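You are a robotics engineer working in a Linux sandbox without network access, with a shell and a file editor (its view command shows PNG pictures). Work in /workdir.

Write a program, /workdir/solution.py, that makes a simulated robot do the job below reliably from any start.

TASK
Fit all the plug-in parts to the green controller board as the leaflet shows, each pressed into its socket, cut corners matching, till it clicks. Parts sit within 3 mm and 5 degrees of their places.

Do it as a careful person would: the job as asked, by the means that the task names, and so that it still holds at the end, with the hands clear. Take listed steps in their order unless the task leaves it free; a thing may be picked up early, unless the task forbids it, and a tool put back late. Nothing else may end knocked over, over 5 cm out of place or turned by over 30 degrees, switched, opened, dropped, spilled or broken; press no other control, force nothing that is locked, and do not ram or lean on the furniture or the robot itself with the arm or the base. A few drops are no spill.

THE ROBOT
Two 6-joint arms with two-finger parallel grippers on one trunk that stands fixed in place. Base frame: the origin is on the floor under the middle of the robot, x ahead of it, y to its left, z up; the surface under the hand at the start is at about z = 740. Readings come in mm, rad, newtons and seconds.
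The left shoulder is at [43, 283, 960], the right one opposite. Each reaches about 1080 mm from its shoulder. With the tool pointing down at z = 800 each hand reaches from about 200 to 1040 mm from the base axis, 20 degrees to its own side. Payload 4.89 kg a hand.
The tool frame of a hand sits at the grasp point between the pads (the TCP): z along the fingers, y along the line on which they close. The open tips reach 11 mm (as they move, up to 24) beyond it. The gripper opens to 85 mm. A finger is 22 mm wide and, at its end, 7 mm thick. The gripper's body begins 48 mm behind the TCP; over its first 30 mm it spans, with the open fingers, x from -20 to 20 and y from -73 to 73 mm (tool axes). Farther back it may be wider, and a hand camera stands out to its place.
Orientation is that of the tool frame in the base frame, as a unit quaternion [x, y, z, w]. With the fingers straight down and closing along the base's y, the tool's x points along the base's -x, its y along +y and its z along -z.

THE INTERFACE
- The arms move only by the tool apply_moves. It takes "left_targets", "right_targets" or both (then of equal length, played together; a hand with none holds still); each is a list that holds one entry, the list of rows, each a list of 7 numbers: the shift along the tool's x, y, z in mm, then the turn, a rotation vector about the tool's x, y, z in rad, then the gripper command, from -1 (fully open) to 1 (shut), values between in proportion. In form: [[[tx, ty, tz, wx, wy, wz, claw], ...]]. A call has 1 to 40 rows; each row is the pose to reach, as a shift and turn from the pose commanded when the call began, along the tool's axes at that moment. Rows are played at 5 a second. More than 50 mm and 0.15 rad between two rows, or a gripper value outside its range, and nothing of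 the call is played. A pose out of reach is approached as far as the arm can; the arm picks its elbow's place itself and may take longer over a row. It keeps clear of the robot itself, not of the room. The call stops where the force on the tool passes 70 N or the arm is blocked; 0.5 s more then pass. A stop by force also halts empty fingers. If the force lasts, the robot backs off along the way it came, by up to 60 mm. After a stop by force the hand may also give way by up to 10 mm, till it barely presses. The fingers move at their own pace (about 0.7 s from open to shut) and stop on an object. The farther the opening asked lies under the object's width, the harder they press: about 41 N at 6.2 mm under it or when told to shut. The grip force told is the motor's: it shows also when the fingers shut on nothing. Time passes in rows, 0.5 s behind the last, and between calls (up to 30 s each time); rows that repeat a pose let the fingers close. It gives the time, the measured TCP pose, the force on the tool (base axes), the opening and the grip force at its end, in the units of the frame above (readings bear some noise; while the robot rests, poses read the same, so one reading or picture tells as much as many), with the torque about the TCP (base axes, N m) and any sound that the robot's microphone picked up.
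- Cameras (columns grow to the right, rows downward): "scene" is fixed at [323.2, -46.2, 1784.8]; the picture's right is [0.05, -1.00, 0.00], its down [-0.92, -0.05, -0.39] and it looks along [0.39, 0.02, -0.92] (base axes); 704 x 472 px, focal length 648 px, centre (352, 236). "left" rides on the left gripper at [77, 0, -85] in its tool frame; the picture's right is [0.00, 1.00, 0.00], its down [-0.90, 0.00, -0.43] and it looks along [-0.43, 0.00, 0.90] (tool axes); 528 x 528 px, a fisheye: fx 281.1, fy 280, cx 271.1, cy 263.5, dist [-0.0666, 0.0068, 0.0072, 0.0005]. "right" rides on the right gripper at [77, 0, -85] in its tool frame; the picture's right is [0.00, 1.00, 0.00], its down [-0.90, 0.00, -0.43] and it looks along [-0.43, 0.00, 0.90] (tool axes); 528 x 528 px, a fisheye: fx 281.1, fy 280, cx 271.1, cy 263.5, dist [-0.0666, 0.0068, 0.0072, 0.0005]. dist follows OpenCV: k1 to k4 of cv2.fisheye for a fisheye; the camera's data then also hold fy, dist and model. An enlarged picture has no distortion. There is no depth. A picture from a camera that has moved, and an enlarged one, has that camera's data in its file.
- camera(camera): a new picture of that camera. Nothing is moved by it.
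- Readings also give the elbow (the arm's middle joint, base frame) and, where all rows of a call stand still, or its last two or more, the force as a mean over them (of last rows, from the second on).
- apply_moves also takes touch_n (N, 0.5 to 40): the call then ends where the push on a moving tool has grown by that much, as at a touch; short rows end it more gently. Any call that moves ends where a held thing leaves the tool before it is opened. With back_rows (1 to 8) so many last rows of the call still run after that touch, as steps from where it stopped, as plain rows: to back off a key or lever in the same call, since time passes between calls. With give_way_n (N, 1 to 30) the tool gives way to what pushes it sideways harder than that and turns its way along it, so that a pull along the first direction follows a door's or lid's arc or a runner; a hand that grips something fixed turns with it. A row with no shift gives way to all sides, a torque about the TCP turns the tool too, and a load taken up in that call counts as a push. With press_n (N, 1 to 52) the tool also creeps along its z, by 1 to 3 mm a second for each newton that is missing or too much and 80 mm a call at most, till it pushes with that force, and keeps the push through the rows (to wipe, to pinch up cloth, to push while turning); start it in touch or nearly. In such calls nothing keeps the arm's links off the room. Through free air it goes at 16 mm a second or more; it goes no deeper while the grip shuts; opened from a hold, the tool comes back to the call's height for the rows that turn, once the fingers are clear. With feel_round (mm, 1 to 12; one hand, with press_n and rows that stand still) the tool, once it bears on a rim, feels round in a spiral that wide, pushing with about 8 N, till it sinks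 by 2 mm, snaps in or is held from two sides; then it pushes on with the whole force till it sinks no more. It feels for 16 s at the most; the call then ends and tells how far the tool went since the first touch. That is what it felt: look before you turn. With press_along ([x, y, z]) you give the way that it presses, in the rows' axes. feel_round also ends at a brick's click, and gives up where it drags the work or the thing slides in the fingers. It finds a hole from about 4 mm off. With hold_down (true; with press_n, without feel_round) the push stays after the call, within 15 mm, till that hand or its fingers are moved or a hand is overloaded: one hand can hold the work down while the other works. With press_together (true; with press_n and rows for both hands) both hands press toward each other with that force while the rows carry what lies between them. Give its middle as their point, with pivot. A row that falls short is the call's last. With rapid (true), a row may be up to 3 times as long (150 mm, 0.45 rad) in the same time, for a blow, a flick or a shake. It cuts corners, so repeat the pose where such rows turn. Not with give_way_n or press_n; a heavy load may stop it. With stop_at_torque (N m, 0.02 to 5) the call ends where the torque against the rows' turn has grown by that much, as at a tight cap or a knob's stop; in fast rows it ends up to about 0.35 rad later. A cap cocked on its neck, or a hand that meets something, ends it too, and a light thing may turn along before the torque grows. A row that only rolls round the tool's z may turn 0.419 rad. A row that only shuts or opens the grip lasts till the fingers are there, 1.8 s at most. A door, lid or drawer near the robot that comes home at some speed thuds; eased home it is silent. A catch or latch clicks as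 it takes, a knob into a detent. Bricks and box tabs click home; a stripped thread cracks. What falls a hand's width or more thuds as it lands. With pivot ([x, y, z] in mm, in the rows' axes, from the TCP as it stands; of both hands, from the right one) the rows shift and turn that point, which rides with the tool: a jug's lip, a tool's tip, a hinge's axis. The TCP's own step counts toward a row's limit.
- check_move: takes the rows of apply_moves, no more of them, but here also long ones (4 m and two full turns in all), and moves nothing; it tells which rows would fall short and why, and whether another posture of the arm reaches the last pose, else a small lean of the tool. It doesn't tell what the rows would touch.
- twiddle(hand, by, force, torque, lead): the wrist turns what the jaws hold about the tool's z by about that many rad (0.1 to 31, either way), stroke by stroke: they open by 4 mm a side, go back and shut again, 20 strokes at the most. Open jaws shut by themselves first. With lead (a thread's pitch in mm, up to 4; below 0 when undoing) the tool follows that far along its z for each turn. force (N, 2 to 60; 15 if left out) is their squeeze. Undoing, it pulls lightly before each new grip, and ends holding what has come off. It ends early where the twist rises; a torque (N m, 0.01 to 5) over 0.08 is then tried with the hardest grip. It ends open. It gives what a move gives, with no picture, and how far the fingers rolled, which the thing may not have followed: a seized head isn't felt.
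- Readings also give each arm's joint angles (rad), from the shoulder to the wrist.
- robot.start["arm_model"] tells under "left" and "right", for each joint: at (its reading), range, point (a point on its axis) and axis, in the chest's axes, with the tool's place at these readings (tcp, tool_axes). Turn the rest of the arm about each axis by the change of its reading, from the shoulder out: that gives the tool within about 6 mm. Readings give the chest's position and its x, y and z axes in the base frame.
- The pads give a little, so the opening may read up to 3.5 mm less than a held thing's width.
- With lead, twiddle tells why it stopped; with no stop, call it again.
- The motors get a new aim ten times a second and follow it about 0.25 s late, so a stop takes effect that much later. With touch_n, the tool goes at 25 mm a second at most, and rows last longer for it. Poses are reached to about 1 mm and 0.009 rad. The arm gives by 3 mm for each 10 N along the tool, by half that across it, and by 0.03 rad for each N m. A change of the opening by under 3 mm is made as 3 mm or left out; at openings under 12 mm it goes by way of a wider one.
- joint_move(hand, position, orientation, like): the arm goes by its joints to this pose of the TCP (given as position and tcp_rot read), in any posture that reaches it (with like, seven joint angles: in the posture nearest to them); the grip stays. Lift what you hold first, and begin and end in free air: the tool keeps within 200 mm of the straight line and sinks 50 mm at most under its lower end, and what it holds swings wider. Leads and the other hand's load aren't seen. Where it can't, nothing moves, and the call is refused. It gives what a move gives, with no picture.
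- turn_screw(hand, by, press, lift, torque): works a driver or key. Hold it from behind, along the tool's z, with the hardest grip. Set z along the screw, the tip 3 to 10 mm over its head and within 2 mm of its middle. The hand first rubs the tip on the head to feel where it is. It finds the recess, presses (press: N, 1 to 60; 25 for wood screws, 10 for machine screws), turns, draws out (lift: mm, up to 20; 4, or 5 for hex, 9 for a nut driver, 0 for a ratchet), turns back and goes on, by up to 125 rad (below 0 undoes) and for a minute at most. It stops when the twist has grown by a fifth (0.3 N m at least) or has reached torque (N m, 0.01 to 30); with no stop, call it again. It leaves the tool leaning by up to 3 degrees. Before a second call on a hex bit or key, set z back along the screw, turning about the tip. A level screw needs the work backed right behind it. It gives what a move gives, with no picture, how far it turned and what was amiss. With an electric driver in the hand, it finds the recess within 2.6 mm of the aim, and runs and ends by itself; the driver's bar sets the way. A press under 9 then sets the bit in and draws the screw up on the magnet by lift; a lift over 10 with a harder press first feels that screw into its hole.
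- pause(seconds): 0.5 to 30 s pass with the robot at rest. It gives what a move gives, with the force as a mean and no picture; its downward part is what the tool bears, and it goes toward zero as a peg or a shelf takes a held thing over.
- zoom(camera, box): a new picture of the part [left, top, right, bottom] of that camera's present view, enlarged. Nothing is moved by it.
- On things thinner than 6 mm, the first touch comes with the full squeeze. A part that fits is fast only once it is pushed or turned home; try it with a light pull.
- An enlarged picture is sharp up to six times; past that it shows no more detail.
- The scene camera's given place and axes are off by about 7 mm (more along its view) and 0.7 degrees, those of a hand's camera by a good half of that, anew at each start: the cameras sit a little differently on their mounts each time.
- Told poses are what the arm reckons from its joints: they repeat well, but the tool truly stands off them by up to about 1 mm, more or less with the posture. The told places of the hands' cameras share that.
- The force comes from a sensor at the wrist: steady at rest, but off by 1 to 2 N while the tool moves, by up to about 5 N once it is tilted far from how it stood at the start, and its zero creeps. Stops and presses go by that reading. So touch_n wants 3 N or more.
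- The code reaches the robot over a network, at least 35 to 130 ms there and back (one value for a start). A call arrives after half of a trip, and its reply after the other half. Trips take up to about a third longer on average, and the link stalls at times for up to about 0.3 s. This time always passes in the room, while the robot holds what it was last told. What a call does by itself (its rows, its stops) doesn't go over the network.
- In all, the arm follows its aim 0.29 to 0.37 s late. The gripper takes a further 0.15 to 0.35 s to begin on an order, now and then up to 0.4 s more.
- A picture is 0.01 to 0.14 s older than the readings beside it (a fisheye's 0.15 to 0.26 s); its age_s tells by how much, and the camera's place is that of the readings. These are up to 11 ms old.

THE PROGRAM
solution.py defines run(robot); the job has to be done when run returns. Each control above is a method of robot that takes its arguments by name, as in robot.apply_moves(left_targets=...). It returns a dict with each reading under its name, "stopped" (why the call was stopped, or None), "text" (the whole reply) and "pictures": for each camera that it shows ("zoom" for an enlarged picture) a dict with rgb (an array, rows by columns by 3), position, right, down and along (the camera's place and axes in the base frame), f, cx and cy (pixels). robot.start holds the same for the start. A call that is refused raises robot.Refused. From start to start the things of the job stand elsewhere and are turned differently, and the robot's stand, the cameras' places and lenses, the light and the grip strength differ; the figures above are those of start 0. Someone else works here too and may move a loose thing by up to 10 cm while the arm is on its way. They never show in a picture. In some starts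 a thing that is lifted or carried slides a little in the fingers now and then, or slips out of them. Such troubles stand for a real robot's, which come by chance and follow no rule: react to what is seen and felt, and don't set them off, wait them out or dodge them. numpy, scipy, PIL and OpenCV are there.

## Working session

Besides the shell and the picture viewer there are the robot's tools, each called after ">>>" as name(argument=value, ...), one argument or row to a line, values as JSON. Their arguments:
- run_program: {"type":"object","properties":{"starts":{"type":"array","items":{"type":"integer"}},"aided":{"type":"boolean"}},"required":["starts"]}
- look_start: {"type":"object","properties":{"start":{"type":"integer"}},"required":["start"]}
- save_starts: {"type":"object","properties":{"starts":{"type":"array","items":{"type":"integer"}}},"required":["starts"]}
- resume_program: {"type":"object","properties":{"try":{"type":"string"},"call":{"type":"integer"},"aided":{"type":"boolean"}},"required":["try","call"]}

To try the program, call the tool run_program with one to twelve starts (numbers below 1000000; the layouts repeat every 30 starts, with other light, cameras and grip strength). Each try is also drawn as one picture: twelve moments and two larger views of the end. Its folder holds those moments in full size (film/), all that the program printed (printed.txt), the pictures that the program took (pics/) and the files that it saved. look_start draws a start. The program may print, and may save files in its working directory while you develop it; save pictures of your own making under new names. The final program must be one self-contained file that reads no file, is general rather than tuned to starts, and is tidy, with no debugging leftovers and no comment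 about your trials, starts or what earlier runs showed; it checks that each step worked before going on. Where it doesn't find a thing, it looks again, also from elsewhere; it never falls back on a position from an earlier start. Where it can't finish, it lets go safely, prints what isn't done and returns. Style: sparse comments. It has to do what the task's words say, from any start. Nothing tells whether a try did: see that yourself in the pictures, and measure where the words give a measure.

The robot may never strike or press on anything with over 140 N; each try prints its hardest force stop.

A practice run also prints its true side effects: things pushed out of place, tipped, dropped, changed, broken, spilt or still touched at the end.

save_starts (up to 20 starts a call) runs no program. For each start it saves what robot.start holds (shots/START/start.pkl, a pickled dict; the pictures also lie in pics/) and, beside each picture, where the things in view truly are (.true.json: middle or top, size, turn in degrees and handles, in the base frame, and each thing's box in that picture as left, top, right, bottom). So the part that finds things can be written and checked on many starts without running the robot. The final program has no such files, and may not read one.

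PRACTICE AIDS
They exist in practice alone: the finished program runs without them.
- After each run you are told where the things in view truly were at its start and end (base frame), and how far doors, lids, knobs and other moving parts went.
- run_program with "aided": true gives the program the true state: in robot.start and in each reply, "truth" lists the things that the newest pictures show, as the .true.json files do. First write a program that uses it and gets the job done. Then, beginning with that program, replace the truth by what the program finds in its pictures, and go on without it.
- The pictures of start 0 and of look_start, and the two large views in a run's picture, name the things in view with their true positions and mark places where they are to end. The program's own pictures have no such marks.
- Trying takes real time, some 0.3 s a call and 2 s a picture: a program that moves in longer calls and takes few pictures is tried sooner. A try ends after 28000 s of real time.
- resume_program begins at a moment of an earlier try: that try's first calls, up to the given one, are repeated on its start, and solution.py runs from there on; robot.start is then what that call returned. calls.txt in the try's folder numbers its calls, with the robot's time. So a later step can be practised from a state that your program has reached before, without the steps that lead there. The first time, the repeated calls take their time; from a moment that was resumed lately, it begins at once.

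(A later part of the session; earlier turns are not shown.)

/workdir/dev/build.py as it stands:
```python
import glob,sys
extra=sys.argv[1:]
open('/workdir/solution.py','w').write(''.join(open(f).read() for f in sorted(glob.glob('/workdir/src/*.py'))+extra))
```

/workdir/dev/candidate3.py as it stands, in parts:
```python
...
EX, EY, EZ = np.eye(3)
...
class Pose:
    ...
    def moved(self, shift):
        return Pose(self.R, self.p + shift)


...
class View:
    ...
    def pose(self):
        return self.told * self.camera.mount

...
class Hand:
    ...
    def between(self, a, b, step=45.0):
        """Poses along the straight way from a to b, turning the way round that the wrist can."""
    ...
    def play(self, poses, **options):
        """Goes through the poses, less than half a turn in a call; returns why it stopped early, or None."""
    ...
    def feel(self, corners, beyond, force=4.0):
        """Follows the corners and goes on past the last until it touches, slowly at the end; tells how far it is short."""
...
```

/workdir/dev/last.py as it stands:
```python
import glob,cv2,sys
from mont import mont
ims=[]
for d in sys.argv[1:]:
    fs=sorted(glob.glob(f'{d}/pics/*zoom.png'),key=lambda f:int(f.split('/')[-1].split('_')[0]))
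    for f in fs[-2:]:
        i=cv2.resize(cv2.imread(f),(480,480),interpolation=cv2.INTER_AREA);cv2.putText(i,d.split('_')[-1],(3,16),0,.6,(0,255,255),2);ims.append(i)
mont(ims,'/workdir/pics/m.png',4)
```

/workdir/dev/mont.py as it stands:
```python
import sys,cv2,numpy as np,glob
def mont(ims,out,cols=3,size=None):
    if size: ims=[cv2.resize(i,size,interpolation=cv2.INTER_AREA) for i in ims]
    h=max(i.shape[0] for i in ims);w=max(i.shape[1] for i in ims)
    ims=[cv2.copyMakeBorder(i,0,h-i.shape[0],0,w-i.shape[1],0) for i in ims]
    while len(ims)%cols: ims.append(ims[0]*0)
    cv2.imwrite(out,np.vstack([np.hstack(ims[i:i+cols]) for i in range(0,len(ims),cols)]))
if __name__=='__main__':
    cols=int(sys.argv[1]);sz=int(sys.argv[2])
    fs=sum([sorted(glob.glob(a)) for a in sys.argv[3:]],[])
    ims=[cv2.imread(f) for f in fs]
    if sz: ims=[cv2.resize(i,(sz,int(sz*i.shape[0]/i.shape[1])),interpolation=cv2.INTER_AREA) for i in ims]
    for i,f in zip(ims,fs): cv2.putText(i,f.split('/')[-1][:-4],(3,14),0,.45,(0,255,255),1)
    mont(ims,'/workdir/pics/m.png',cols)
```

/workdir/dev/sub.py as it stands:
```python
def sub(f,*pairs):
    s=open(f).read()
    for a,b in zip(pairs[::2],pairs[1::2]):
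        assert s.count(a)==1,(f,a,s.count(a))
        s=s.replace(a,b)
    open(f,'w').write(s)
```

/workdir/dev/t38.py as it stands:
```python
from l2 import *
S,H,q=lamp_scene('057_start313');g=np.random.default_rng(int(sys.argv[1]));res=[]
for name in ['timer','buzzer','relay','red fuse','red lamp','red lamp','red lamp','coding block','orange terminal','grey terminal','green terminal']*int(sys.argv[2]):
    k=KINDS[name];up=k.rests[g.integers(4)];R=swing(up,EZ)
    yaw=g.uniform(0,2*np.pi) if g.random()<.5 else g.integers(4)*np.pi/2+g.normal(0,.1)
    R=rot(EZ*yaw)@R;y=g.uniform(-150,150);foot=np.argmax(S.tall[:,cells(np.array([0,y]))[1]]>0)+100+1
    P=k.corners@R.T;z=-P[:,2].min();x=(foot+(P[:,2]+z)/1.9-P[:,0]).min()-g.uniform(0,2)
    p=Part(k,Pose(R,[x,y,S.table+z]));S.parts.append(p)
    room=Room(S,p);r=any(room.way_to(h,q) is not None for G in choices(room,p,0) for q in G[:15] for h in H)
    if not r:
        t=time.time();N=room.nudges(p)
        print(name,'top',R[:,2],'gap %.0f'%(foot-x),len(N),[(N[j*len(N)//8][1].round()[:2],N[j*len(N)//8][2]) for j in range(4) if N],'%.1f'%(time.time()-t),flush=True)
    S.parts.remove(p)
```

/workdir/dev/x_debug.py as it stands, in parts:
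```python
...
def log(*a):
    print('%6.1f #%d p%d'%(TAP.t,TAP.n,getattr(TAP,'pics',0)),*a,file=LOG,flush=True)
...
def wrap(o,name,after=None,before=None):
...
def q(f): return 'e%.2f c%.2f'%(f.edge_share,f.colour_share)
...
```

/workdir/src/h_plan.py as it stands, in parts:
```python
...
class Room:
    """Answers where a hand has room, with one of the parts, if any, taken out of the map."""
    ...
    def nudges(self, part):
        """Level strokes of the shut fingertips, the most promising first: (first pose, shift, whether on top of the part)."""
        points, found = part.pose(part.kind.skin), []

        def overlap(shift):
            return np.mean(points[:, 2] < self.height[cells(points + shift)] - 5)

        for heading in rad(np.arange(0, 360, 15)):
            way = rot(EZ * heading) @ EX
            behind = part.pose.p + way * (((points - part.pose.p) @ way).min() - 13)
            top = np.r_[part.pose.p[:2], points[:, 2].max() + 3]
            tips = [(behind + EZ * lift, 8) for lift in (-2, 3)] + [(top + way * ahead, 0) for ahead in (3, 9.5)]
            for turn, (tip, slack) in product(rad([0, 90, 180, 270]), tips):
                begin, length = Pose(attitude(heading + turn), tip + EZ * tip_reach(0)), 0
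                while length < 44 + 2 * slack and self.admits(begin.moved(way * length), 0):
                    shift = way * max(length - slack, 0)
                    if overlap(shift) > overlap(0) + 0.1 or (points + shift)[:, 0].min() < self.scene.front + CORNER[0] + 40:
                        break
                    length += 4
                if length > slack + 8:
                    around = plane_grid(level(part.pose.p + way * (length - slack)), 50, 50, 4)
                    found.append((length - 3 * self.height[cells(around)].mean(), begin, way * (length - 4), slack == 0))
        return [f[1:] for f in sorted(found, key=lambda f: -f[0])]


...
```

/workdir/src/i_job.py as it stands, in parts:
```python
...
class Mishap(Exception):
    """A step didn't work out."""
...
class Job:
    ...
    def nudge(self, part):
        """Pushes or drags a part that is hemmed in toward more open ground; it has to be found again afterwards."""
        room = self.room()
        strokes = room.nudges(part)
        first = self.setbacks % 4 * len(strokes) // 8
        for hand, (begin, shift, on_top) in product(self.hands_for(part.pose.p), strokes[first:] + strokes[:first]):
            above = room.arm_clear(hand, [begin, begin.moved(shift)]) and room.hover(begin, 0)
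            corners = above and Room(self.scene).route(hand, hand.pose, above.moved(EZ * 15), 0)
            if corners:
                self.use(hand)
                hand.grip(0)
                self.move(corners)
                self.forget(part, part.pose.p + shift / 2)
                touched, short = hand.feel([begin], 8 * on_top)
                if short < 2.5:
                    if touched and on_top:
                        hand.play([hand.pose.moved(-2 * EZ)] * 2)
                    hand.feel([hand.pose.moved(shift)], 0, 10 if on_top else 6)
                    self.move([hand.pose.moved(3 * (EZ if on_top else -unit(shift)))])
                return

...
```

```bash
cd /workdir; export OMP_NUM_THREADS=1 OPENBLAS_NUM_THREADS=1; PYTHONPATH=dev python3 - <<'E'
from sub import sub
sub('src/i_job.py','hand.play([hand.pose.moved(-2 * EZ)] * 2)','hand.play([hand.pose.moved(-1.5 * EZ)] * 2)',
'hand.feel([hand.pose.moved(shift)], 0, 10 if on_top else 6)','hand.play(hand.between(hand.pose, hand.pose.moved(shift), 2), touch_n=8 if on_top else 6)')
sub('src/h_plan.py','''        points, found = part.pose(part.kind.skin), []

        def overlap''','''        points, found = part.pose(part.kind.skin), []
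        top = points[points[:, 2] > points[:, 2].max() - 0.8].mean(0) + EZ * 3

        def overlap''',
'''            top = np.r_[part.pose.p[:2], points[:, 2].max() + 3]
''','','while length < 44 + 2 * slack and','while length < 28 + 4 * slack and')
E
grep -n "def nudges" -A26 src/h_plan.py
cd dev; (timeout 550 python3 t38.py 1 3 > /tmp/a1.txt &  timeout 550 python3 t38.py 2 3 > /tmp/a2.txt; wait); cat /tmp/a1.txt /tmp/a2.txt | sed 's/array//g'; cd ..
cat > dev/x_nudge.py <<'E'

LIMIT=1150
DONE=set()
_n=Room.nudges
Room.nudges=lambda s,p:[q for q in _n(s,p) if q[2]==(len(DONE)%3>0)]
def force(s,part):
    if len(s.fitted) not in DONE:
        DONE.add(len(s.fitted));log('FORCED');s.nudge(part);raise Mishap('forced nudge')
wrap(Job,'plan',None,force)
E
python3 dev/build.py dev/x_debug.py dev/x_nudge.py
```

```text
223:    def nudges(self, part):
224-        """Level strokes of the shut fingertips, the most promising first: (first pose, shift, whether on top of the part)."""
225-        points, found = part.pose(part.kind.skin), []
226-        top = points[points[:, 2] > points[:, 2].max() - 0.8].mean(0) + EZ * 3
227-
228-        def overlap(shift):
229-            return np.mean(points[:, 2] < self.height[cells(points + shift)] - 5)
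230-
231-        for heading in rad(np.arange(0, 360, 15)):
232-            way = rot(EZ * heading) @ EX
233-            behind = part.pose.p + way * (((points - part.pose.p) @ way).min() - 13)
234-            tips = [(behind + EZ * lift, 8) for lift in (-2, 3)] + [(top + way * ahead, 0) for ahead in (3, 9.5)]
235-            for turn, (tip, slack) in product(rad([0, 90, 180, 270]), tips):
236-                begin, length = Pose(attitude(heading + turn), tip + EZ * tip_reach(0)), 0
237-                while length < 28 + 4 * slack and self.admits(begin.moved(way * length), 0):
238-                    shift = way * max(length - slack, 0)
239-                    if overlap(shift) > overlap(0) + 0.1 or (points + shift)[:, 0].min() < self.scene.front + CORNER[0] + 40:
240-                        break
241-                    length += 4
242-                if length > slack + 8:
243-                    around = plane_grid(level(part.pose.p + way * (length - slack)), 50, 50, 4)
244-                    found.append((length - 3 * self.height[cells(around)].mean(), begin, way * (length - 4), slack == 0))
245-        return [f[1:] for f in sorted(found, key=lambda f: -f[0])]
246-
247-
248-class Plan:
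249-    """How a part is taken; up is the part's direction that is to end on top, or None if it goes to its socket."""
red fuse top [0.57 0.82 0.  ] gap 18 6 [(([-24.,   0.]), True), (([-24.,   0.]), True), (([-23.,  -6.]), True), (([-23.,  -6.]), True)] 0.1
red lamp top [-0.13  0.99 -0.06] gap 11 3 [(([-24.,   0.]), True), (([-24.,   0.]), True), (([-24.,   0.]), True), (([-23.,  -6.]), True)] 0.0
red lamp top [-0.11 -0.99 -0.1 ] gap 10 3 [(([-24.,   0.]), True), (([-24.,   0.]), True), (([-24.,   0.]), True), (([-23.,  -6.]), True)] 0.0
red lamp top [ 0.08 -1.   -0.06] gap 9 2 [(([-24.,   0.]), True), (([-24.,   0.]), True), (([-24.,   0.]), True), (([-24.,   0.]), True)] 0.0
red lamp top [ 0.07 -0.99 -0.1 ] gap 8 3 [(([-23.,  -6.]), True), (([-23.,  -6.]), True), (([-23.,  -6.]), True), (([-24.,   0.]), True)] 0.0
coding block top [-0.93  0.36  0.  ] gap 12 9 [(([-24.,   0.]), True), (([-24.,   0.]), True), (([-23.,  -6.]), True), (([-23.,  -6.]), True)] 0.0
red lamp top [ 0.21 -0.97 -0.1 ] gap 8 3 [(([-24.,   0.]), True), (([-24.,   0.]), True), (([-24.,   0.]), True), (([-23.,  -6.]), True)] 0.0
coding block top [ 0.74 -0.67  0.  ] gap 16 3 [(([-24.,   0.]), True), (([-24.,   0.]), True), (([-24.,   0.]), True), (([-23.,  -6.]), True)] 0.0
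red lamp top [-0.2   0.97 -0.1 ] gap 9 3 [(([-24.,   0.]), True), (([-24.,   0.]), True), (([-24.,   0.]), True), (([-23.,  -6.]), True)] 0.1
red lamp top [ 0.66  0.75 -0.06] gap 12 13 [(([-21., -12.]), True), (([-19.,  -5.]), True), (([-15.,   4.]), True), (([-12.,   0.]), True)] 0.0
orange terminal top [0.63 0.78 0.  ] gap 15 3 [(([-24.,   0.]), True), (([-24.,   0.]), True), (([-24.,   0.]), True), (([-23.,  -6.]), True)] 0.0
buzzer top [-0.94  0.33 -0.04] gap 10 7 [(([-24.,   0.]), True), (([-24.,   0.]), True), (([-24.,   0.]), True), (([-23.,  -6.]), True)] 0.1
red lamp top [ 0.37  0.92 -0.1 ] gap 8 3 [(([-23.,  -6.]), True), (([-23.,  -6.]), True), (([-23.,  -6.]), True), (([-24.,   0.]), True)] 0.0
red lamp top [ 0.89 -0.44 -0.1 ] gap 12 10 [(([-24.,   0.]), True), (([-24.,   0.]), True), (([-23.,  -6.]), True), (([-23.,  -6.]), True)] 0.0
green terminal top [-0.32  0.95  0.  ] gap 9 5 [(([-24.,   0.]), True), (([-24.,   0.]), True), (([-23.,  -6.]), True), (([-23.,  -6.]), True)] 0.0
red lamp top [ 0.74 -0.67 -0.1 ] gap 12 13 [(([-23.,  -6.]), True), (([-23.,  -6.]), True), (([-24.,   0.]), True), (([-23.,   6.]), True)] 0.1
```

>>> run_program(
  starts=[301,320],
  aided=true,
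)

```text
start 301: the program ran to its end; ended at 1151 s after 689 calls; force stops 0; side effects: none; picture: runs/064_start301/film.png
truly, at the start (base frame, mm): grey timer module middle [524.0, -354.0, 753.0], turned 9.0 degrees; blue relay board middle [380.0, -136.0, 749.0], turned -105.0 degrees; blue relay board middle [640.0, 88.0, 756.0], turned 132.0 degrees; blue relay board middle [447.0, 282.0, 749.0], turned 35.0 degrees; black buzzer board middle [695.0, 103.0, 753.0], turned -92.0 degrees; orange fuse carrier middle [734.0, 297.0, 746.0], turned -24.0 degrees; red fuse carrier middle [442.0, -402.0, 746.0], turned -68.0 degrees; red lamp board middle [428.0, 128.0, 748.0], turned -55.0 degrees; yellow lamp board middle [698.0, -221.0, 748.0], turned 140.0 degrees; green lamp board middle [817.0, 189.0, 748.0], turned -77.0 degrees; green lamp board middle [342.0, -201.0, 748.0], turned 96.0 degrees; red lamp board middle [688.0, -459.0, 748.0], turned -71.0 degrees; yellow lamp board middle [583.0, 285.0, 748.0], turned -170.0 degrees; white coding block middle [530.0, -481.0, 746.0], turned -118.0 degrees; orange terminal block middle [567.0, 181.0, 754.0], turned -71.0 degrees; grey terminal block middle [363.0, -352.0, 747.0], turned 97.0 degrees
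truly, at the end (base frame, mm): grey timer module middle [610.0, -1.0, 778.0], turned -90.0 degrees; blue relay board middle [610.0, -60.0, 775.0], turned -90.0 degrees; blue relay board middle [610.0, -99.0, 775.0], turned -90.0 degrees; blue relay board middle [610.0, -138.0, 775.0], turned -90.0 degrees; black buzzer board middle [610.0, -186.0, 774.0], turned -90.0 degrees; orange fuse carrier middle [562.0, 12.0, 773.0], turned -90.0 degrees; red fuse carrier middle [562.0, -26.0, 773.0], turned -89.0 degrees; red lamp board middle [428.0, 128.0, 748.0], turned -55.0 degrees; yellow lamp board middle [698.0, -221.0, 748.0], turned 140.0 degrees; green lamp board middle [817.0, 189.0, 748.0], turned -77.0 degrees; green lamp board middle [412.0, -221.0, 756.0], turned 30.0 degrees; red lamp board middle [688.0, -459.0, 748.0], turned -71.0 degrees; yellow lamp board middle [583.0, 285.0, 748.0], turned -170.0 degrees; white coding block middle [530.0, -481.0, 746.0], turned -118.0 degrees; orange terminal block middle [567.0, 181.0, 754.0], turned -71.0 degrees; grey terminal block middle [363.0, -352.0, 747.0], turned 97.0 degrees
BZ1: forced nudge
TIMER: forced nudge
K1: forced nudge
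K2: forced nudge
K3: forced nudge
F2: forced nudge
F1: forced nudge
GREEN 1: forced nudge
Traceback (most recent call last):
  File "solution.py", line 747, in play
    self.read(self.robot.apply_moves(**self.rows(now + now[-1:] * (2 * bool(poses))), **options))
              ~~~~~~~~~~~~~~~~~~~~~~^^^^^^^^^^^^^^^^^^^^^^^^^^^^^^^^^^^^^^^^^^^^^^^^^^^^^^^^^^^^
  File "solution.py", line 1966, in f
    if s.t>LIMIT: raise KeyboardInterrupt
                  ^^^^^^^^^^^^^^^^^^^^^^^
KeyboardInterrupt

start 320: the program ran to its end; ended at 1151 s after 692 calls; force stops 0; side effects: ctl fuse red is still touched; picture: runs/064_start320/film.png
truly, at the start (base frame, mm): grey timer module middle [688.0, -210.0, 747.0], turned 169.0 degrees; blue relay board middle [690.0, -123.0, 749.0], turned 144.0 degrees; blue relay board middle [513.0, 376.0, 749.0], turned 75.0 degrees; blue relay board middle [737.0, 271.0, 749.0], turned -59.0 degrees; black buzzer board middle [390.0, 262.0, 753.0], turned 15.0 degrees; orange fuse carrier middle [670.0, 373.0, 746.0], turned 62.0 degrees; red fuse carrier middle [421.0, -360.0, 746.0], turned -114.0 degrees; red lamp board middle [437.0, 47.0, 748.0], turned -80.0 degrees; yellow lamp board middle [618.0, -203.0, 748.0], turned -177.0 degrees; green lamp board middle [331.0, 173.0, 748.0], turned 15.0 degrees; green lamp board middle [721.0, -369.0, 748.0], turned -59.0 degrees; red lamp board middle [694.0, -417.0, 748.0], turned -157.0 degrees; yellow lamp board middle [706.0, 189.0, 748.0], turned 28.0 degrees; white coding block middle [410.0, -174.0, 746.0], turned -161.0 degrees; orange terminal block middle [454.0, 219.0, 747.0], turned 167.0 degrees; grey terminal block middle [410.0, -224.0,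 747.0], turned 56.0 degrees
truly, at the end (base frame, mm): grey timer module middle [610.0, 48.0, 778.0], turned -89.0 degrees; blue relay board middle [610.0, -10.0, 775.0], turned -90.0 degrees; blue relay board middle [610.0, -49.0, 775.0], turned -89.0 degrees; blue relay board middle [610.0, -88.0, 775.0], turned -90.0 degrees; black buzzer board middle [610.0, -136.0, 774.0], turned -90.0 degrees; orange fuse carrier middle [670.0, 373.0, 746.0], turned 62.0 degrees; red fuse carrier middle [562.0, 24.0, 779.0], turned -90.0 degrees; red lamp board middle [437.0, 47.0, 748.0], turned -80.0 degrees; yellow lamp board middle [618.0, -203.0, 748.0], turned -177.0 degrees; green lamp board middle [331.0, 173.0, 748.0], turned 15.0 degrees; green lamp board middle [721.0, -369.0, 748.0], turned -59.0 degrees; red lamp board middle [694.0, -417.0, 748.0], turned -157.0 degrees; yellow lamp board middle [706.0, 189.0, 748.0], turned 28.0 degrees; white coding block middle [410.0, -174.0, 746.0], turned -161.0 degrees; orange terminal block middle [454.0, 219.0, 747.0], turned 167.0 degrees; grey terminal block middle [410.0, -224.0, 747.0], turned 56.0 degrees
BZ1: forced nudge
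BZ1: stopped in row 10 (left hand): the held thing left the tool; the commanded pose is now the measured one
TIMER: forced nudge
K1: forced nudge
K1: stopped in row 4 (right hand): the held thing left the tool; the commanded pose is now the measured one
K2: forced nudge
K3: forced nudge
F2: forced nudge
Traceback (most recent call last):
  File "solution.py", line 747, in play
    self.read(self.robot.apply_moves(**self.rows(now + now[-1:] * (2 * bool(poses))), **options))
              ~~~~~~~~~~~~~~~~~~~~~~^^^^^^^^^^^^^^^^^^^^^^^^^^^^^^^^^^^^^^^^^^^^^^^^^^^^^^^^^^^^
  File "solution.py", line 1966, in f
    if s.t>LIMIT: raise KeyboardInterrupt
                  ^^^^^^^^^^^^^^^^^^^^^^^
KeyboardInterrupt
```

```bash
cd /workdir; for r in runs/064_*; do echo $r; grep "feel\|NUDGE\|examine" $r/log.txt | cut -c1-100 | awk '/NUDGE/{print;f=1;next} f&&/examine/{print;f=0}' | cut -c17- ; done; python3 dev/build.py; cp solution.py dev/candidate4.py; rm -rf dev/src_c4; cp -r src dev/src_c4; md5sum solution.py; wc -l solution.py; python3 -m pyflakes solution.py 2>&1 | head; grep -n "open(\|pickle\|truth\|log(" solution.py | head; grep -n "#" solution.py; diff dev/candidate3.py solution.py
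```

```text
runs/064_start301
UDGE cpu 1 [695.2 102.8 753.2] [12.  20.8  0. ]
examine buzzer [706.3 123.9 753.2] up [ 0. -0.  1.] e0.76 c0.35 2 moved [-0.4  0.5 -
NUDGE cpu 1 [ 526.7 -353.   752.8] [-24.   0.   0.]
examine timer [ 466.2 -295.   747.7] up [0. 1. 0.] e0.74 c0.72 2 moved [-0.6 -0.3 -0
NUDGE cpu 1 [ 381.4 -135.4  749.7] [-28.   48.5   0. ]
 examine relay [350.2 -94.2 749.7] up [ 0.   1.  -0.1] e0.77 c0.69 2 moved [-0.4  0.
 NUDGE cpu 1 [642.   87.7 756.2] [20.8 12.   0. ]
 examine relay [642.   88.6 755.9] up [-0.   1.  -0.1] e0.80 c0.69 2 moved [-0.1  0.
 NUDGE cpu 2 [446.5 281.3 749.7] [17. 17.  0.]
 examine relay [447.5 281.4 749.6] up [ 0.   1.  -0.1] e0.77 c0.69 2 moved [ 0.4 -0.
 NUDGE cpu 1 [ 442.9 -401.2  746.3] [28.  48.5  0. ]
 examine red fuse [ 462.8 -355.6  746.2] up [ 0.  1. -0.] e0.71 c0.70 2 moved [ 0.  
 NUDGE cpu 1 [733.3 296.1 746.2] [24.  0.  0.]
 examine orange fuse [757.3 296.6 746.2] up [ 0.  1. -0.] e0.74 c0.59 2 moved [-0.3 
 NUDGE cpu 1 [ 342.8 -200.4  748.2] [24.  0.  0.]
 examine green lamp [ 343.2 -200.5  748.2] up [-0.   1.  -0.1] e0.73 c0.63 2 moved [
runs/064_start320
UDGE cpu 2 [389.5 260.6 753.2] [12.  20.8  0. ]
examine buzzer [401.4 281.1 753.2] up [-0. -0.  1.] e0.73 c0.39 2 moved [ 0.5 -0.1 -
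NUDGE cpu 1 [ 686.4 -208.8  747.9] [-6.2 23.2  0. ]
 examine timer [ 680.3 -185.1  747.7] up [ 0.  1. -0.] e0.68 c0.59 2 moved [ 0.3 -0.
 NUDGE cpu 1 [ 688.7 -121.1  749.6] [ 0. 56.  0.]
 examine relay [694.7 -69.8 749.6] up [ 0.   1.  -0.1] e0.75 c0.67 2 moved [ 0.3 -0.
 NUDGE cpu 1 [513.1 374.3 749.6] [-20.8 -12.    0. ]
 examine relay [513.7 366.5 749.6] up [-0.   1.  -0.1] e0.72 c0.67 2 moved [-0.1 -0.
 NUDGE cpu 1 [736.8 269.7 749.6] [24.  0.  0.]
 examine relay [743.4 269.8 750.1] up [-0.   0.9  0.4] e0.76 c0.63 2 moved [ 2.3  1.
 NUDGE cpu 1 [ 420.  -358.6  746.2] [14.5 54.1  0. ]
 examine red fuse [ 433.5 -305.9  746.2] up [0. 1. 0.] e0.67 c0.66 2 moved [ 0.2 -0.
9fedb74fe554f8aef1d2667e07c7f92a  solution.py
1953 solution.py
python3.13: No module named pyflakes
214:# For each material: the two ends of its range of log(R/G), log(B/G), a tolerance, and limits of its log brightness.
284:        self.log = cv2.GaussianBlur(np.log(picture['rgb'].astype('f') + 20), (0, 0), 0.8)
214:# For each material: the two ends of its range of log(R/G), log(B/G), a tolerance, and limits of its log brightness.
235:# Not a part, but much like the coding block.
239:# On top of the parts without cut corners: the text, its width and height, and whether it is light (1) or dark (-1).
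242:# The leaflet's steps in order: socket label, part, and the socket's place on the board
243:# (x to the right, y toward the cut corners, z = 0 at the sockets' rims).
1461:    # Moving
1506:    # Getting to know the bench
1650:    # Handling a part
1771:    # Fitting a part
1805:        # The black sockets' contacts grip right below the rim, the others only near the bottom.
1857:    # The job
956a957,958
>         self.bulk = cv2.morphologyEx(self.taken, cv2.MORPH_OPEN, np.ones((47, 47), np.uint8))
>         self.taken[self.bulk > 0] = 0
984,986c986
<         large = cv2.morphologyEx(self.taken, cv2.MORPH_OPEN, np.ones((47, 47), np.uint8))
<         large = self.taken & widen(large, 12)
<         self.taken[widen(large, 4) > 0] = 0
---
>         large = self.bulk | (self.taken & widen(self.bulk, 12))
1016c1016
<         share = share * ((widen(self.tall, 4) == 0) & (widen(self.low, 7) <= floor))[::3, ::3]
---
>         share = share * ((widen(self.bulk, 3) == 0) & (self.tall < WALL) & (widen(self.low, 7) <= floor))[::3, ::3]
1073a1074
>         self.tall = self.furniture()
1086a1088,1089
>         by_board = around is not None and widen(self.low, 50)[cells(around)] > POCKET
> 
1089c1092
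<             return near and self.vacant(place, 8) and (not self.on_board(place) or (around is not None and self.on_board(around)))
---
>             return near and self.vacant(place, 8) and (by_board or not self.on_board(place))
1333c1336
<         """Level pushes with the shut fingertips, the most promising first: (the tool's first pose, its shift)."""
---
>         """Level strokes of the shut fingertips, the most promising first: (first pose, shift, whether on top of the part)."""
1334a1338,1342
>         top = points[points[:, 2] > points[:, 2].max() - 0.8].mean(0) + EZ * 3
> 
>         def overlap(shift):
>             return np.mean(points[:, 2] < self.height[cells(points + shift)] - 5)
> 
1338,1342c1346,1351
<             for turn, lift in product(rad([0, 90, 180, 270]), (-2, 3)):
<                 begin, length = Pose(attitude(heading + turn), behind + EZ * (tip_reach(0) + lift)), 0
<                 while length < 60 and self.admits(begin.moved(way * length), 0):
<                     ahead = points + way * max(length - 14, 0)
<                     if np.mean(ahead[:, 2] < self.height[cells(ahead)] - 5) > 0.12 or ahead[:, 0].min() < self.scene.front + CORNER[0] + 40:
---
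>             tips = [(behind + EZ * lift, 8) for lift in (-2, 3)] + [(top + way * ahead, 0) for ahead in (3, 9.5)]
>             for turn, (tip, slack) in product(rad([0, 90, 180, 270]), tips):
>                 begin, length = Pose(attitude(heading + turn), tip + EZ * tip_reach(0)), 0
>                 while length < 28 + 4 * slack and self.admits(begin.moved(way * length), 0):
>                     shift = way * max(length - slack, 0)
>                     if overlap(shift) > overlap(0) + 0.1 or (points + shift)[:, 0].min() < self.scene.front + CORNER[0] + 40:
1345,1347c1354,1356
<                 if length > 10:
<                     around = plane_grid(level(part.pose.p + way * (length - 14)), 50, 50, 4)
<                     found.append((length - 3 * self.height[cells(around)].mean(), begin, way * (length - 4)))
---
>                 if length > slack + 8:
>                     around = plane_grid(level(part.pose.p + way * (length - slack)), 50, 50, 4)
>                     found.append((length - 3 * self.height[cells(around)].mean(), begin, way * (length - 4), slack == 0))
1657c1666
<         """Pushes a part that is hemmed in toward more open ground."""
---
>         """Pushes or drags a part that is hemmed in toward more open ground; it has to be found again afterwards."""
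1659,1661c1668,1670
<         pushes = room.nudges(part)
<         first = self.setbacks % 4 * len(pushes) // 6
<         for hand, (begin, shift) in product(self.hands_for(part.pose.p), pushes[first:] + pushes[:first]):
---
>         strokes = room.nudges(part)
>         first = self.setbacks % 4 * len(strokes) // 8
>         for hand, (begin, shift, on_top) in product(self.hands_for(part.pose.p), strokes[first:] + strokes[:first]):
1668,1671c1677,1683
<                 if hand.feel([begin], 0)[1] < 2:
<                     short = hand.feel([begin.moved(shift)], 0, 6)[1]
<                     part.pose = part.pose.moved(shift - unit(shift) * short)
<                     self.move([hand.pose.moved(-3 * unit(shift))])
---
>                 self.forget(part, part.pose.p + shift / 2)
>                 touched, short = hand.feel([begin], 8 * on_top)
>                 if short < 2.5:
>                     if touched and on_top:
>                         hand.play([hand.pose.moved(-1.5 * EZ)] * 2)
>                     hand.play(hand.between(hand.pose, hand.pose.moved(shift), 2), touch_n=8 if on_top else 6)
>                     self.move([hand.pose.moved(3 * (EZ if on_top else -unit(shift)))])
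1882c1894,1895
<                 self.forget(part, hand.pose.p)
---
>                 back = part.pose.p - hand.pose.p
>                 self.forget(part, hand.pose.p + unit(back) * min(np.linalg.norm(back) / 2, 70))
```

>>> run_program(
  starts=[15004,16025,17019,18010],
)

```text
start 15004: the program ran to its end; ended at 1727 s after 912 calls; force stops 0; side effects: none; picture: runs/065_start15004/film.png
truly, at the start (base frame, mm): grey timer module middle [664.0, -324.0, 754.0], turned 78.0 degrees; blue relay board middle [418.0, -65.0, 749.0], turned -100.0 degrees; blue relay board middle [351.0, 147.0, 749.0], turned -33.0 degrees; blue relay board middle [679.0, 208.0, 750.0], turned -112.0 degrees; black buzzer board middle [464.0, 264.0, 753.0], turned 168.0 degrees; orange fuse carrier middle [630.0, 349.0, 746.0], turned 98.0 degrees; red fuse carrier middle [370.0, -267.0, 746.0], turned 173.0 degrees; red lamp board middle [406.0, 284.0, 748.0], turned -172.0 degrees; yellow lamp board middle [401.0, -170.0, 748.0], turned 19.0 degrees; green lamp board middle [776.0, 205.0, 748.0], turned 61.0 degrees; green lamp board middle [417.0, -339.0, 748.0], turned 86.0 degrees; red lamp board middle [555.0, -433.0, 748.0], turned 166.0 degrees; yellow lamp board middle [432.0, 43.0, 748.0], turned 7.0 degrees; white coding block middle [491.0, -252.0, 747.0], turned 34.0 degrees; orange terminal block middle [422.0, 103.0, 747.0], turned -149.0 degrees; grey terminal block middle [724.0, -244.0, 747.0], turned -106.0 degrees
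truly, at the end (base frame, mm): grey timer module middle [610.0, 48.0, 778.0], turned -90.0 degrees; blue relay board middle [610.0, -10.0, 775.0], turned -90.0 degrees; blue relay board middle [610.0, -49.0, 775.0], turned -90.0 degrees; blue relay board middle [610.0, -88.0, 775.0], turned -91.0 degrees; black buzzer board middle [610.0, -136.0, 774.0], turned -90.0 degrees; orange fuse carrier middle [562.0, 62.0, 773.0], turned -89.0 degrees; red fuse carrier middle [562.0, 24.0, 773.0], turned -90.0 degrees; red lamp board middle [562.0, -14.0, 777.0], turned -90.0 degrees; yellow lamp board middle [562.0, -149.0, 777.0], turned -90.0 degrees; green lamp board middle [562.0, -95.0, 777.0], turned -90.0 degrees; green lamp board middle [562.0, -68.0, 777.0], turned -90.0 degrees; red lamp board middle [562.0, -122.0, 777.0], turned -91.0 degrees; yellow lamp board middle [562.0, -41.0, 777.0], turned -90.0 degrees; white coding block middle [514.0, 66.0, 774.0], turned -90.0 degrees; orange terminal block middle [514.0, -6.0, 773.0], turned -90.0 degrees; grey terminal block middle [514.0, -46.0, 773.0], turned -90.0 degrees
All parts are fitted.

start 16025: the program ran to its end; ended at 1949 s after 1028 calls; force stops 0; side effects: none; picture: runs/065_start16025/film.png
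truly, at the start (base frame, mm): grey timer module middle [854.0, -265.0, 747.0], turned -61.0 degrees; blue relay board middle [756.0, -274.0, 749.0], turned -41.0 degrees; blue relay board middle [751.0, 217.0, 749.0], turned 11.0 degrees; blue relay board middle [781.0, 427.0, 749.0], turned 131.0 degrees; black buzzer board middle [518.0, 267.0, 753.0], turned -155.0 degrees; orange fuse carrier middle [752.0, 289.0, 746.0], turned -123.0 degrees; red fuse carrier middle [413.0, -172.0, 746.0], turned -27.0 degrees; red lamp board middle [399.0, 15.0, 748.0], turned -102.0 degrees; yellow lamp board middle [423.0, -318.0, 748.0], turned -115.0 degrees; green lamp board middle [528.0, 382.0, 748.0], turned 75.0 degrees; green lamp board middle [739.0, 73.0, 748.0], turned -36.0 degrees; red lamp board middle [733.0, -90.0, 748.0], turned 156.0 degrees; yellow lamp board middle [741.0, 125.0, 748.0], turned 49.0 degrees; white coding block middle [757.0, -387.0, 746.0], turned 54.0 degrees; orange terminal block middle [512.0, 182.0, 747.0], turned 115.0 degrees; grey terminal block middle [586.0, -378.0, 747.0], turned 174.0 degrees
truly, at the end (base frame, mm): grey timer module middle [660.0, 98.0, 778.0], turned -89.0 degrees; blue relay board middle [660.0, 1.0, 775.0], turned -90.0 degrees; blue relay board middle [660.0, 40.0, 775.0], turned -90.0 degrees; blue relay board middle [660.0, -38.0, 775.0], turned -90.0 degrees; black buzzer board middle [660.0, -86.0, 774.0], turned -91.0 degrees; orange fuse carrier middle [612.0, 112.0, 773.0], turned -90.0 degrees; red fuse carrier middle [612.0, 74.0, 773.0], turned -89.0 degrees; red lamp board middle [612.0, 36.0, 777.0], turned -89.0 degrees; yellow lamp board middle [612.0, -99.0, 777.0], turned -89.0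 degrees; green lamp board middle [612.0, -45.0, 777.0], turned -89.0 degrees; green lamp board middle [612.0, -18.0, 777.0], turned -90.0 degrees; red lamp board middle [612.0, -72.0, 777.0], turned -90.0 degrees; yellow lamp board middle [612.0, 9.0, 777.0], turned -89.0 degrees; white coding block middle [564.0, 116.0, 774.0], turned -90.0 degrees; orange terminal block middle [564.0, 44.0, 773.0], turned -90.0 degrees; grey terminal block middle [564.0, 4.0, 773.0], turned -90.0 degrees
YELLOW 2: the yellow lamp has shifted in the fingers
All parts are fitted.

start 17019: the program ran to its end; ended at 1900 s after 965 calls; force stops 0; side effects: none; picture: runs/065_start17019/film.png
truly, at the start (base frame, mm): grey timer module middle [713.0, -273.0, 747.0], turned 52.0 degrees; blue relay board middle [686.0, -26.0, 749.0], turned -107.0 degrees; blue relay board middle [549.0, 235.0, 756.0], turned 170.0 degrees; blue relay board middle [416.0, -5.0, 749.0], turned 91.0 degrees; black buzzer board middle [717.0, 334.0, 753.0], turned -160.0 degrees; orange fuse carrier middle [696.0, 107.0, 746.0], turned 126.0 degrees; red fuse carrier middle [380.0, -180.0, 746.0], turned 110.0 degrees; red lamp board middle [415.0, 260.0, 748.0], turned -96.0 degrees; yellow lamp board middle [688.0, -127.0, 748.0], turned 72.0 degrees; green lamp board middle [687.0, 234.0, 748.0], turned -40.0 degrees; green lamp board middle [695.0, -194.0, 748.0], turned 16.0 degrees; red lamp board middle [405.0, 45.0, 748.0], turned 103.0 degrees; yellow lamp board middle [602.0, 377.0, 748.0], turned 83.0 degrees; white coding block middle [460.0, -345.0, 746.0], turned 163.0 degrees; orange terminal block middle [437.0, 110.0, 747.0], turned -37.0 degrees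; grey terminal block middle [443.0, -163.0, 747.0], turned 26.0 degrees
truly, at the end (base frame, mm): grey timer module middle [610.0, 98.0, 778.0], turned -90.0 degrees; blue relay board middle [610.0, 1.0, 775.0], turned -90.0 degrees; blue relay board middle [610.0, 40.0, 775.0], turned -90.0 degrees; blue relay board middle [610.0, -38.0, 775.0], turned -90.0 degrees; black buzzer board middle [610.0, -86.0, 774.0], turned -90.0 degrees; orange fuse carrier middle [562.0, 112.0, 773.0], turned -90.0 degrees; red fuse carrier middle [562.0, 74.0, 773.0], turned -90.0 degrees; red lamp board middle [562.0, -72.0, 777.0], turned -90.0 degrees; yellow lamp board middle [562.0, 9.0, 777.0], turned -90.0 degrees; green lamp board middle [562.0, -45.0, 777.0], turned -90.0 degrees; green lamp board middle [562.0, -18.0, 777.0], turned -90.0 degrees; red lamp board middle [562.0, 36.0, 777.0], turned -90.0 degrees; yellow lamp board middle [562.0, -99.0, 777.0], turned -90.0 degrees; white coding block middle [514.0, 116.0, 774.0], turned -90.0 degrees; orange terminal block middle [514.0, 44.0, 773.0], turned -90.0 degrees; grey terminal block middle [514.0, 4.0, 773.0], turned -90.0 degrees
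All parts are fitted.

start 18010: the program ran to its end; ended at 2139 s after 1129 calls; force stops 0; side effects: none; picture: runs/065_start18010/film.png
truly, at the start (base frame, mm): grey timer module middle [565.0, -197.0, 747.0], turned -137.0 degrees; blue relay board middle [589.0, -86.0, 749.0], turned 45.0 degrees; blue relay board middle [818.0, 305.0, 750.0], turned 105.0 degrees; blue relay board middle [701.0, 283.0, 757.0], turned 62.0 degrees; black buzzer board middle [834.0, 76.0, 753.0], turned 180.0 degrees; orange fuse carrier middle [538.0, 294.0, 746.0], turned -52.0 degrees; red fuse carrier middle [925.0, -275.0, 746.0], turned -116.0 degrees; red lamp board middle [709.0, 210.0, 755.0], turned 60.0 degrees; yellow lamp board middle [644.0, -387.0, 748.0], turned -132.0 degrees; green lamp board middle [834.0, 127.0, 748.0], turned 176.0 degrees; green lamp board middle [862.0, -300.0, 748.0], turned 73.0 degrees; red lamp board middle [695.0, -332.0, 752.0], turned 0.0 degrees; yellow lamp board middle [924.0, 374.0, 748.0], turned 98.0 degrees; white coding block middle [664.0, -142.0, 747.0], turned 62.0 degrees; orange terminal block middle [830.0, 256.0, 747.0], turned -66.0 degrees; grey terminal block middle [832.0, -89.0, 747.0], turned -113.0 degrees
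truly, at the end (base frame, mm): grey timer module middle [760.0, 98.0, 778.0], turned -89.0 degrees; blue relay board middle [760.0, 40.0, 775.0], turned -90.0 degrees; blue relay board middle [760.0, -38.0, 775.0], turned -90.0 degrees; blue relay board middle [760.0, 1.0, 775.0], turned -90.0 degrees; black buzzer board middle [760.0, -86.0, 774.0], turned -90.0 degrees; orange fuse carrier middle [712.0, 112.0, 773.0], turned -90.0 degrees; red fuse carrier middle [712.0, 74.0, 773.0], turned -89.0 degrees; red lamp board middle [712.0, 36.0, 777.0], turned -90.0 degrees; yellow lamp board middle [712.0, 9.0, 777.0], turned -90.0 degrees; green lamp board middle [712.0, -18.0, 777.0], turned -90.0 degrees; green lamp board middle [712.0, -45.0, 777.0], turned -90.0 degrees; red lamp board middle [712.0, -72.0, 777.0], turned -90.0 degrees; yellow lamp board middle [712.0, -99.0, 777.0], turned -90.0 degrees; white coding block middle [664.0, 116.0, 774.0], turned -90.0 degrees; orange terminal block middle [664.0, 44.0, 773.0], turned -91.0 degrees; grey terminal block middle [664.0, 4.0, 773.0], turned -90.0 degrees
BZ1: the buzzer is not where it was seen
K3: stopped in row 9 (left hand): the held thing left the tool; the commanded pose is now the measured one
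F2: stopped in row 6 (right hand): the held thing left the tool; the commanded pose is now the measured one
All parts are fitted.
```

```bash
cd /workdir; python3 dev/last.py runs/065_*
```

```text
(no output)
```

View /workdir/pics/m.png

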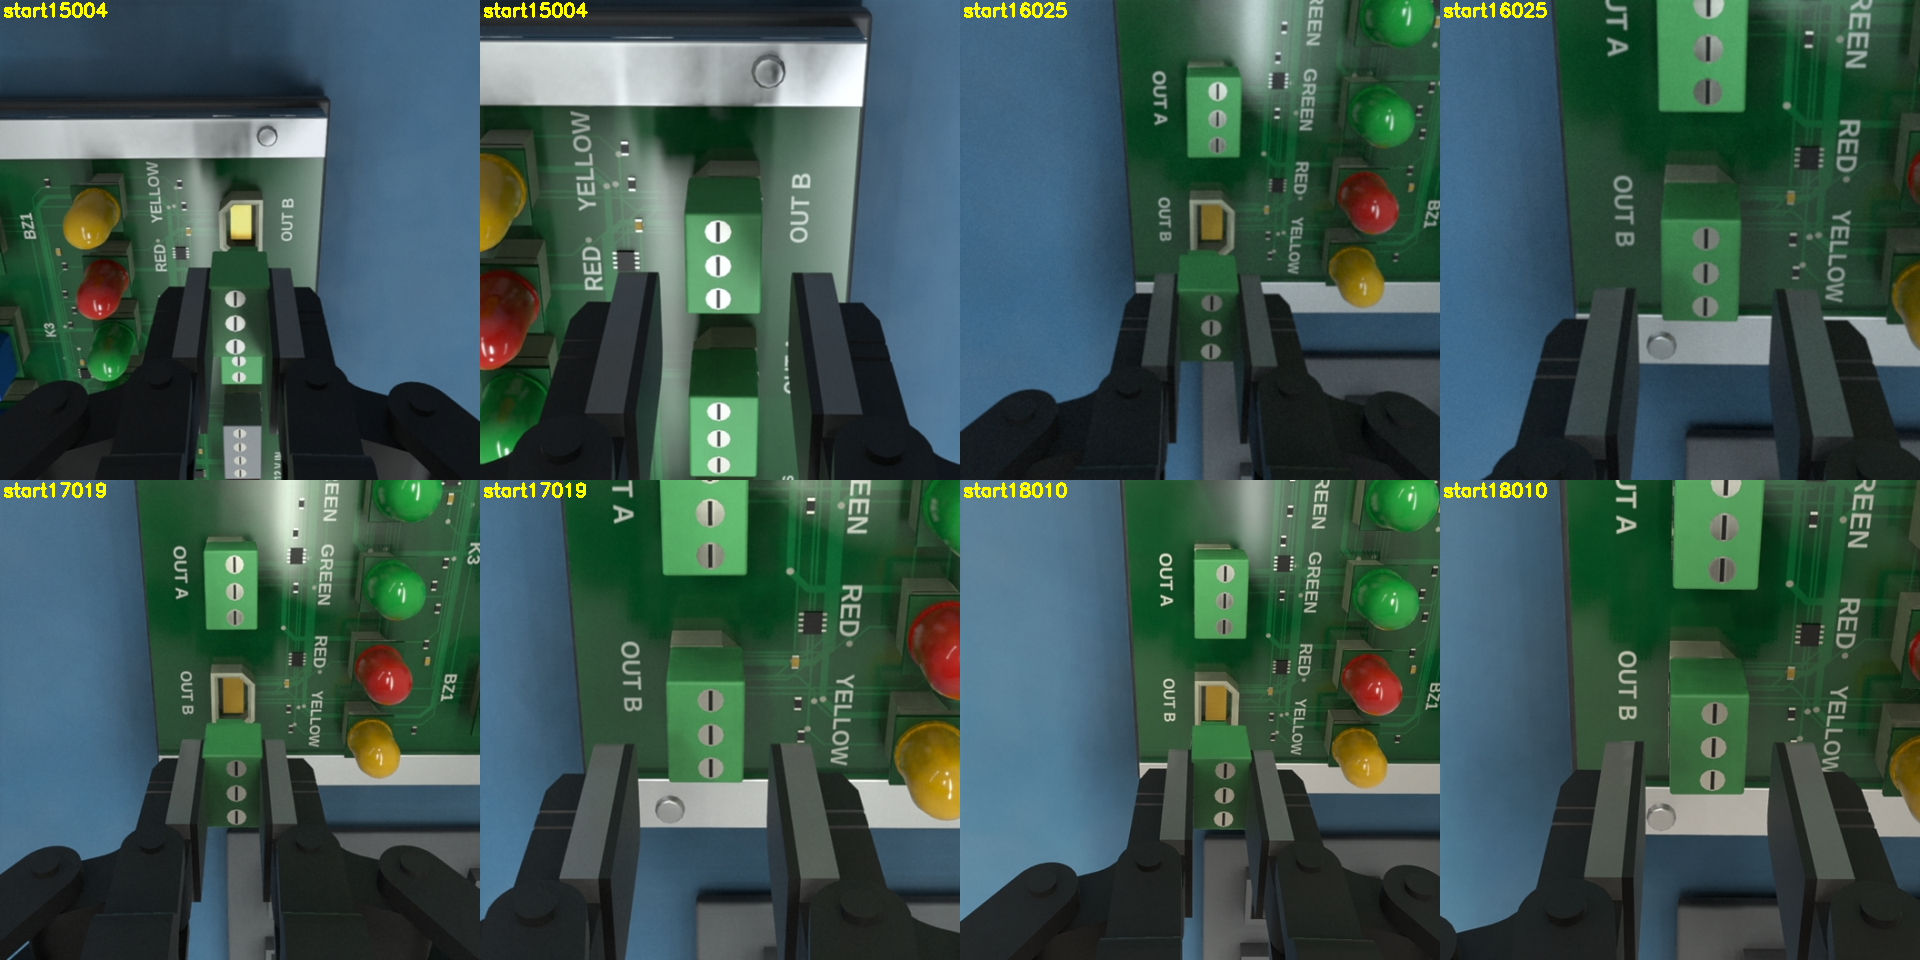

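```bash
cd /workdir && md5sum solution.py dev/candidate4.py && wc -l solution.py && ls runs | tail -8
```

```text
9fedb74fe554f8aef1d2667e07c7f92a  solution.py
9fedb74fe554f8aef1d2667e07c7f92a  dev/candidate4.py
1953 solution.py
062_start307
063_start307
064_start301
064_start320
065_start15004
065_start16025
065_start17019
065_start18010
```

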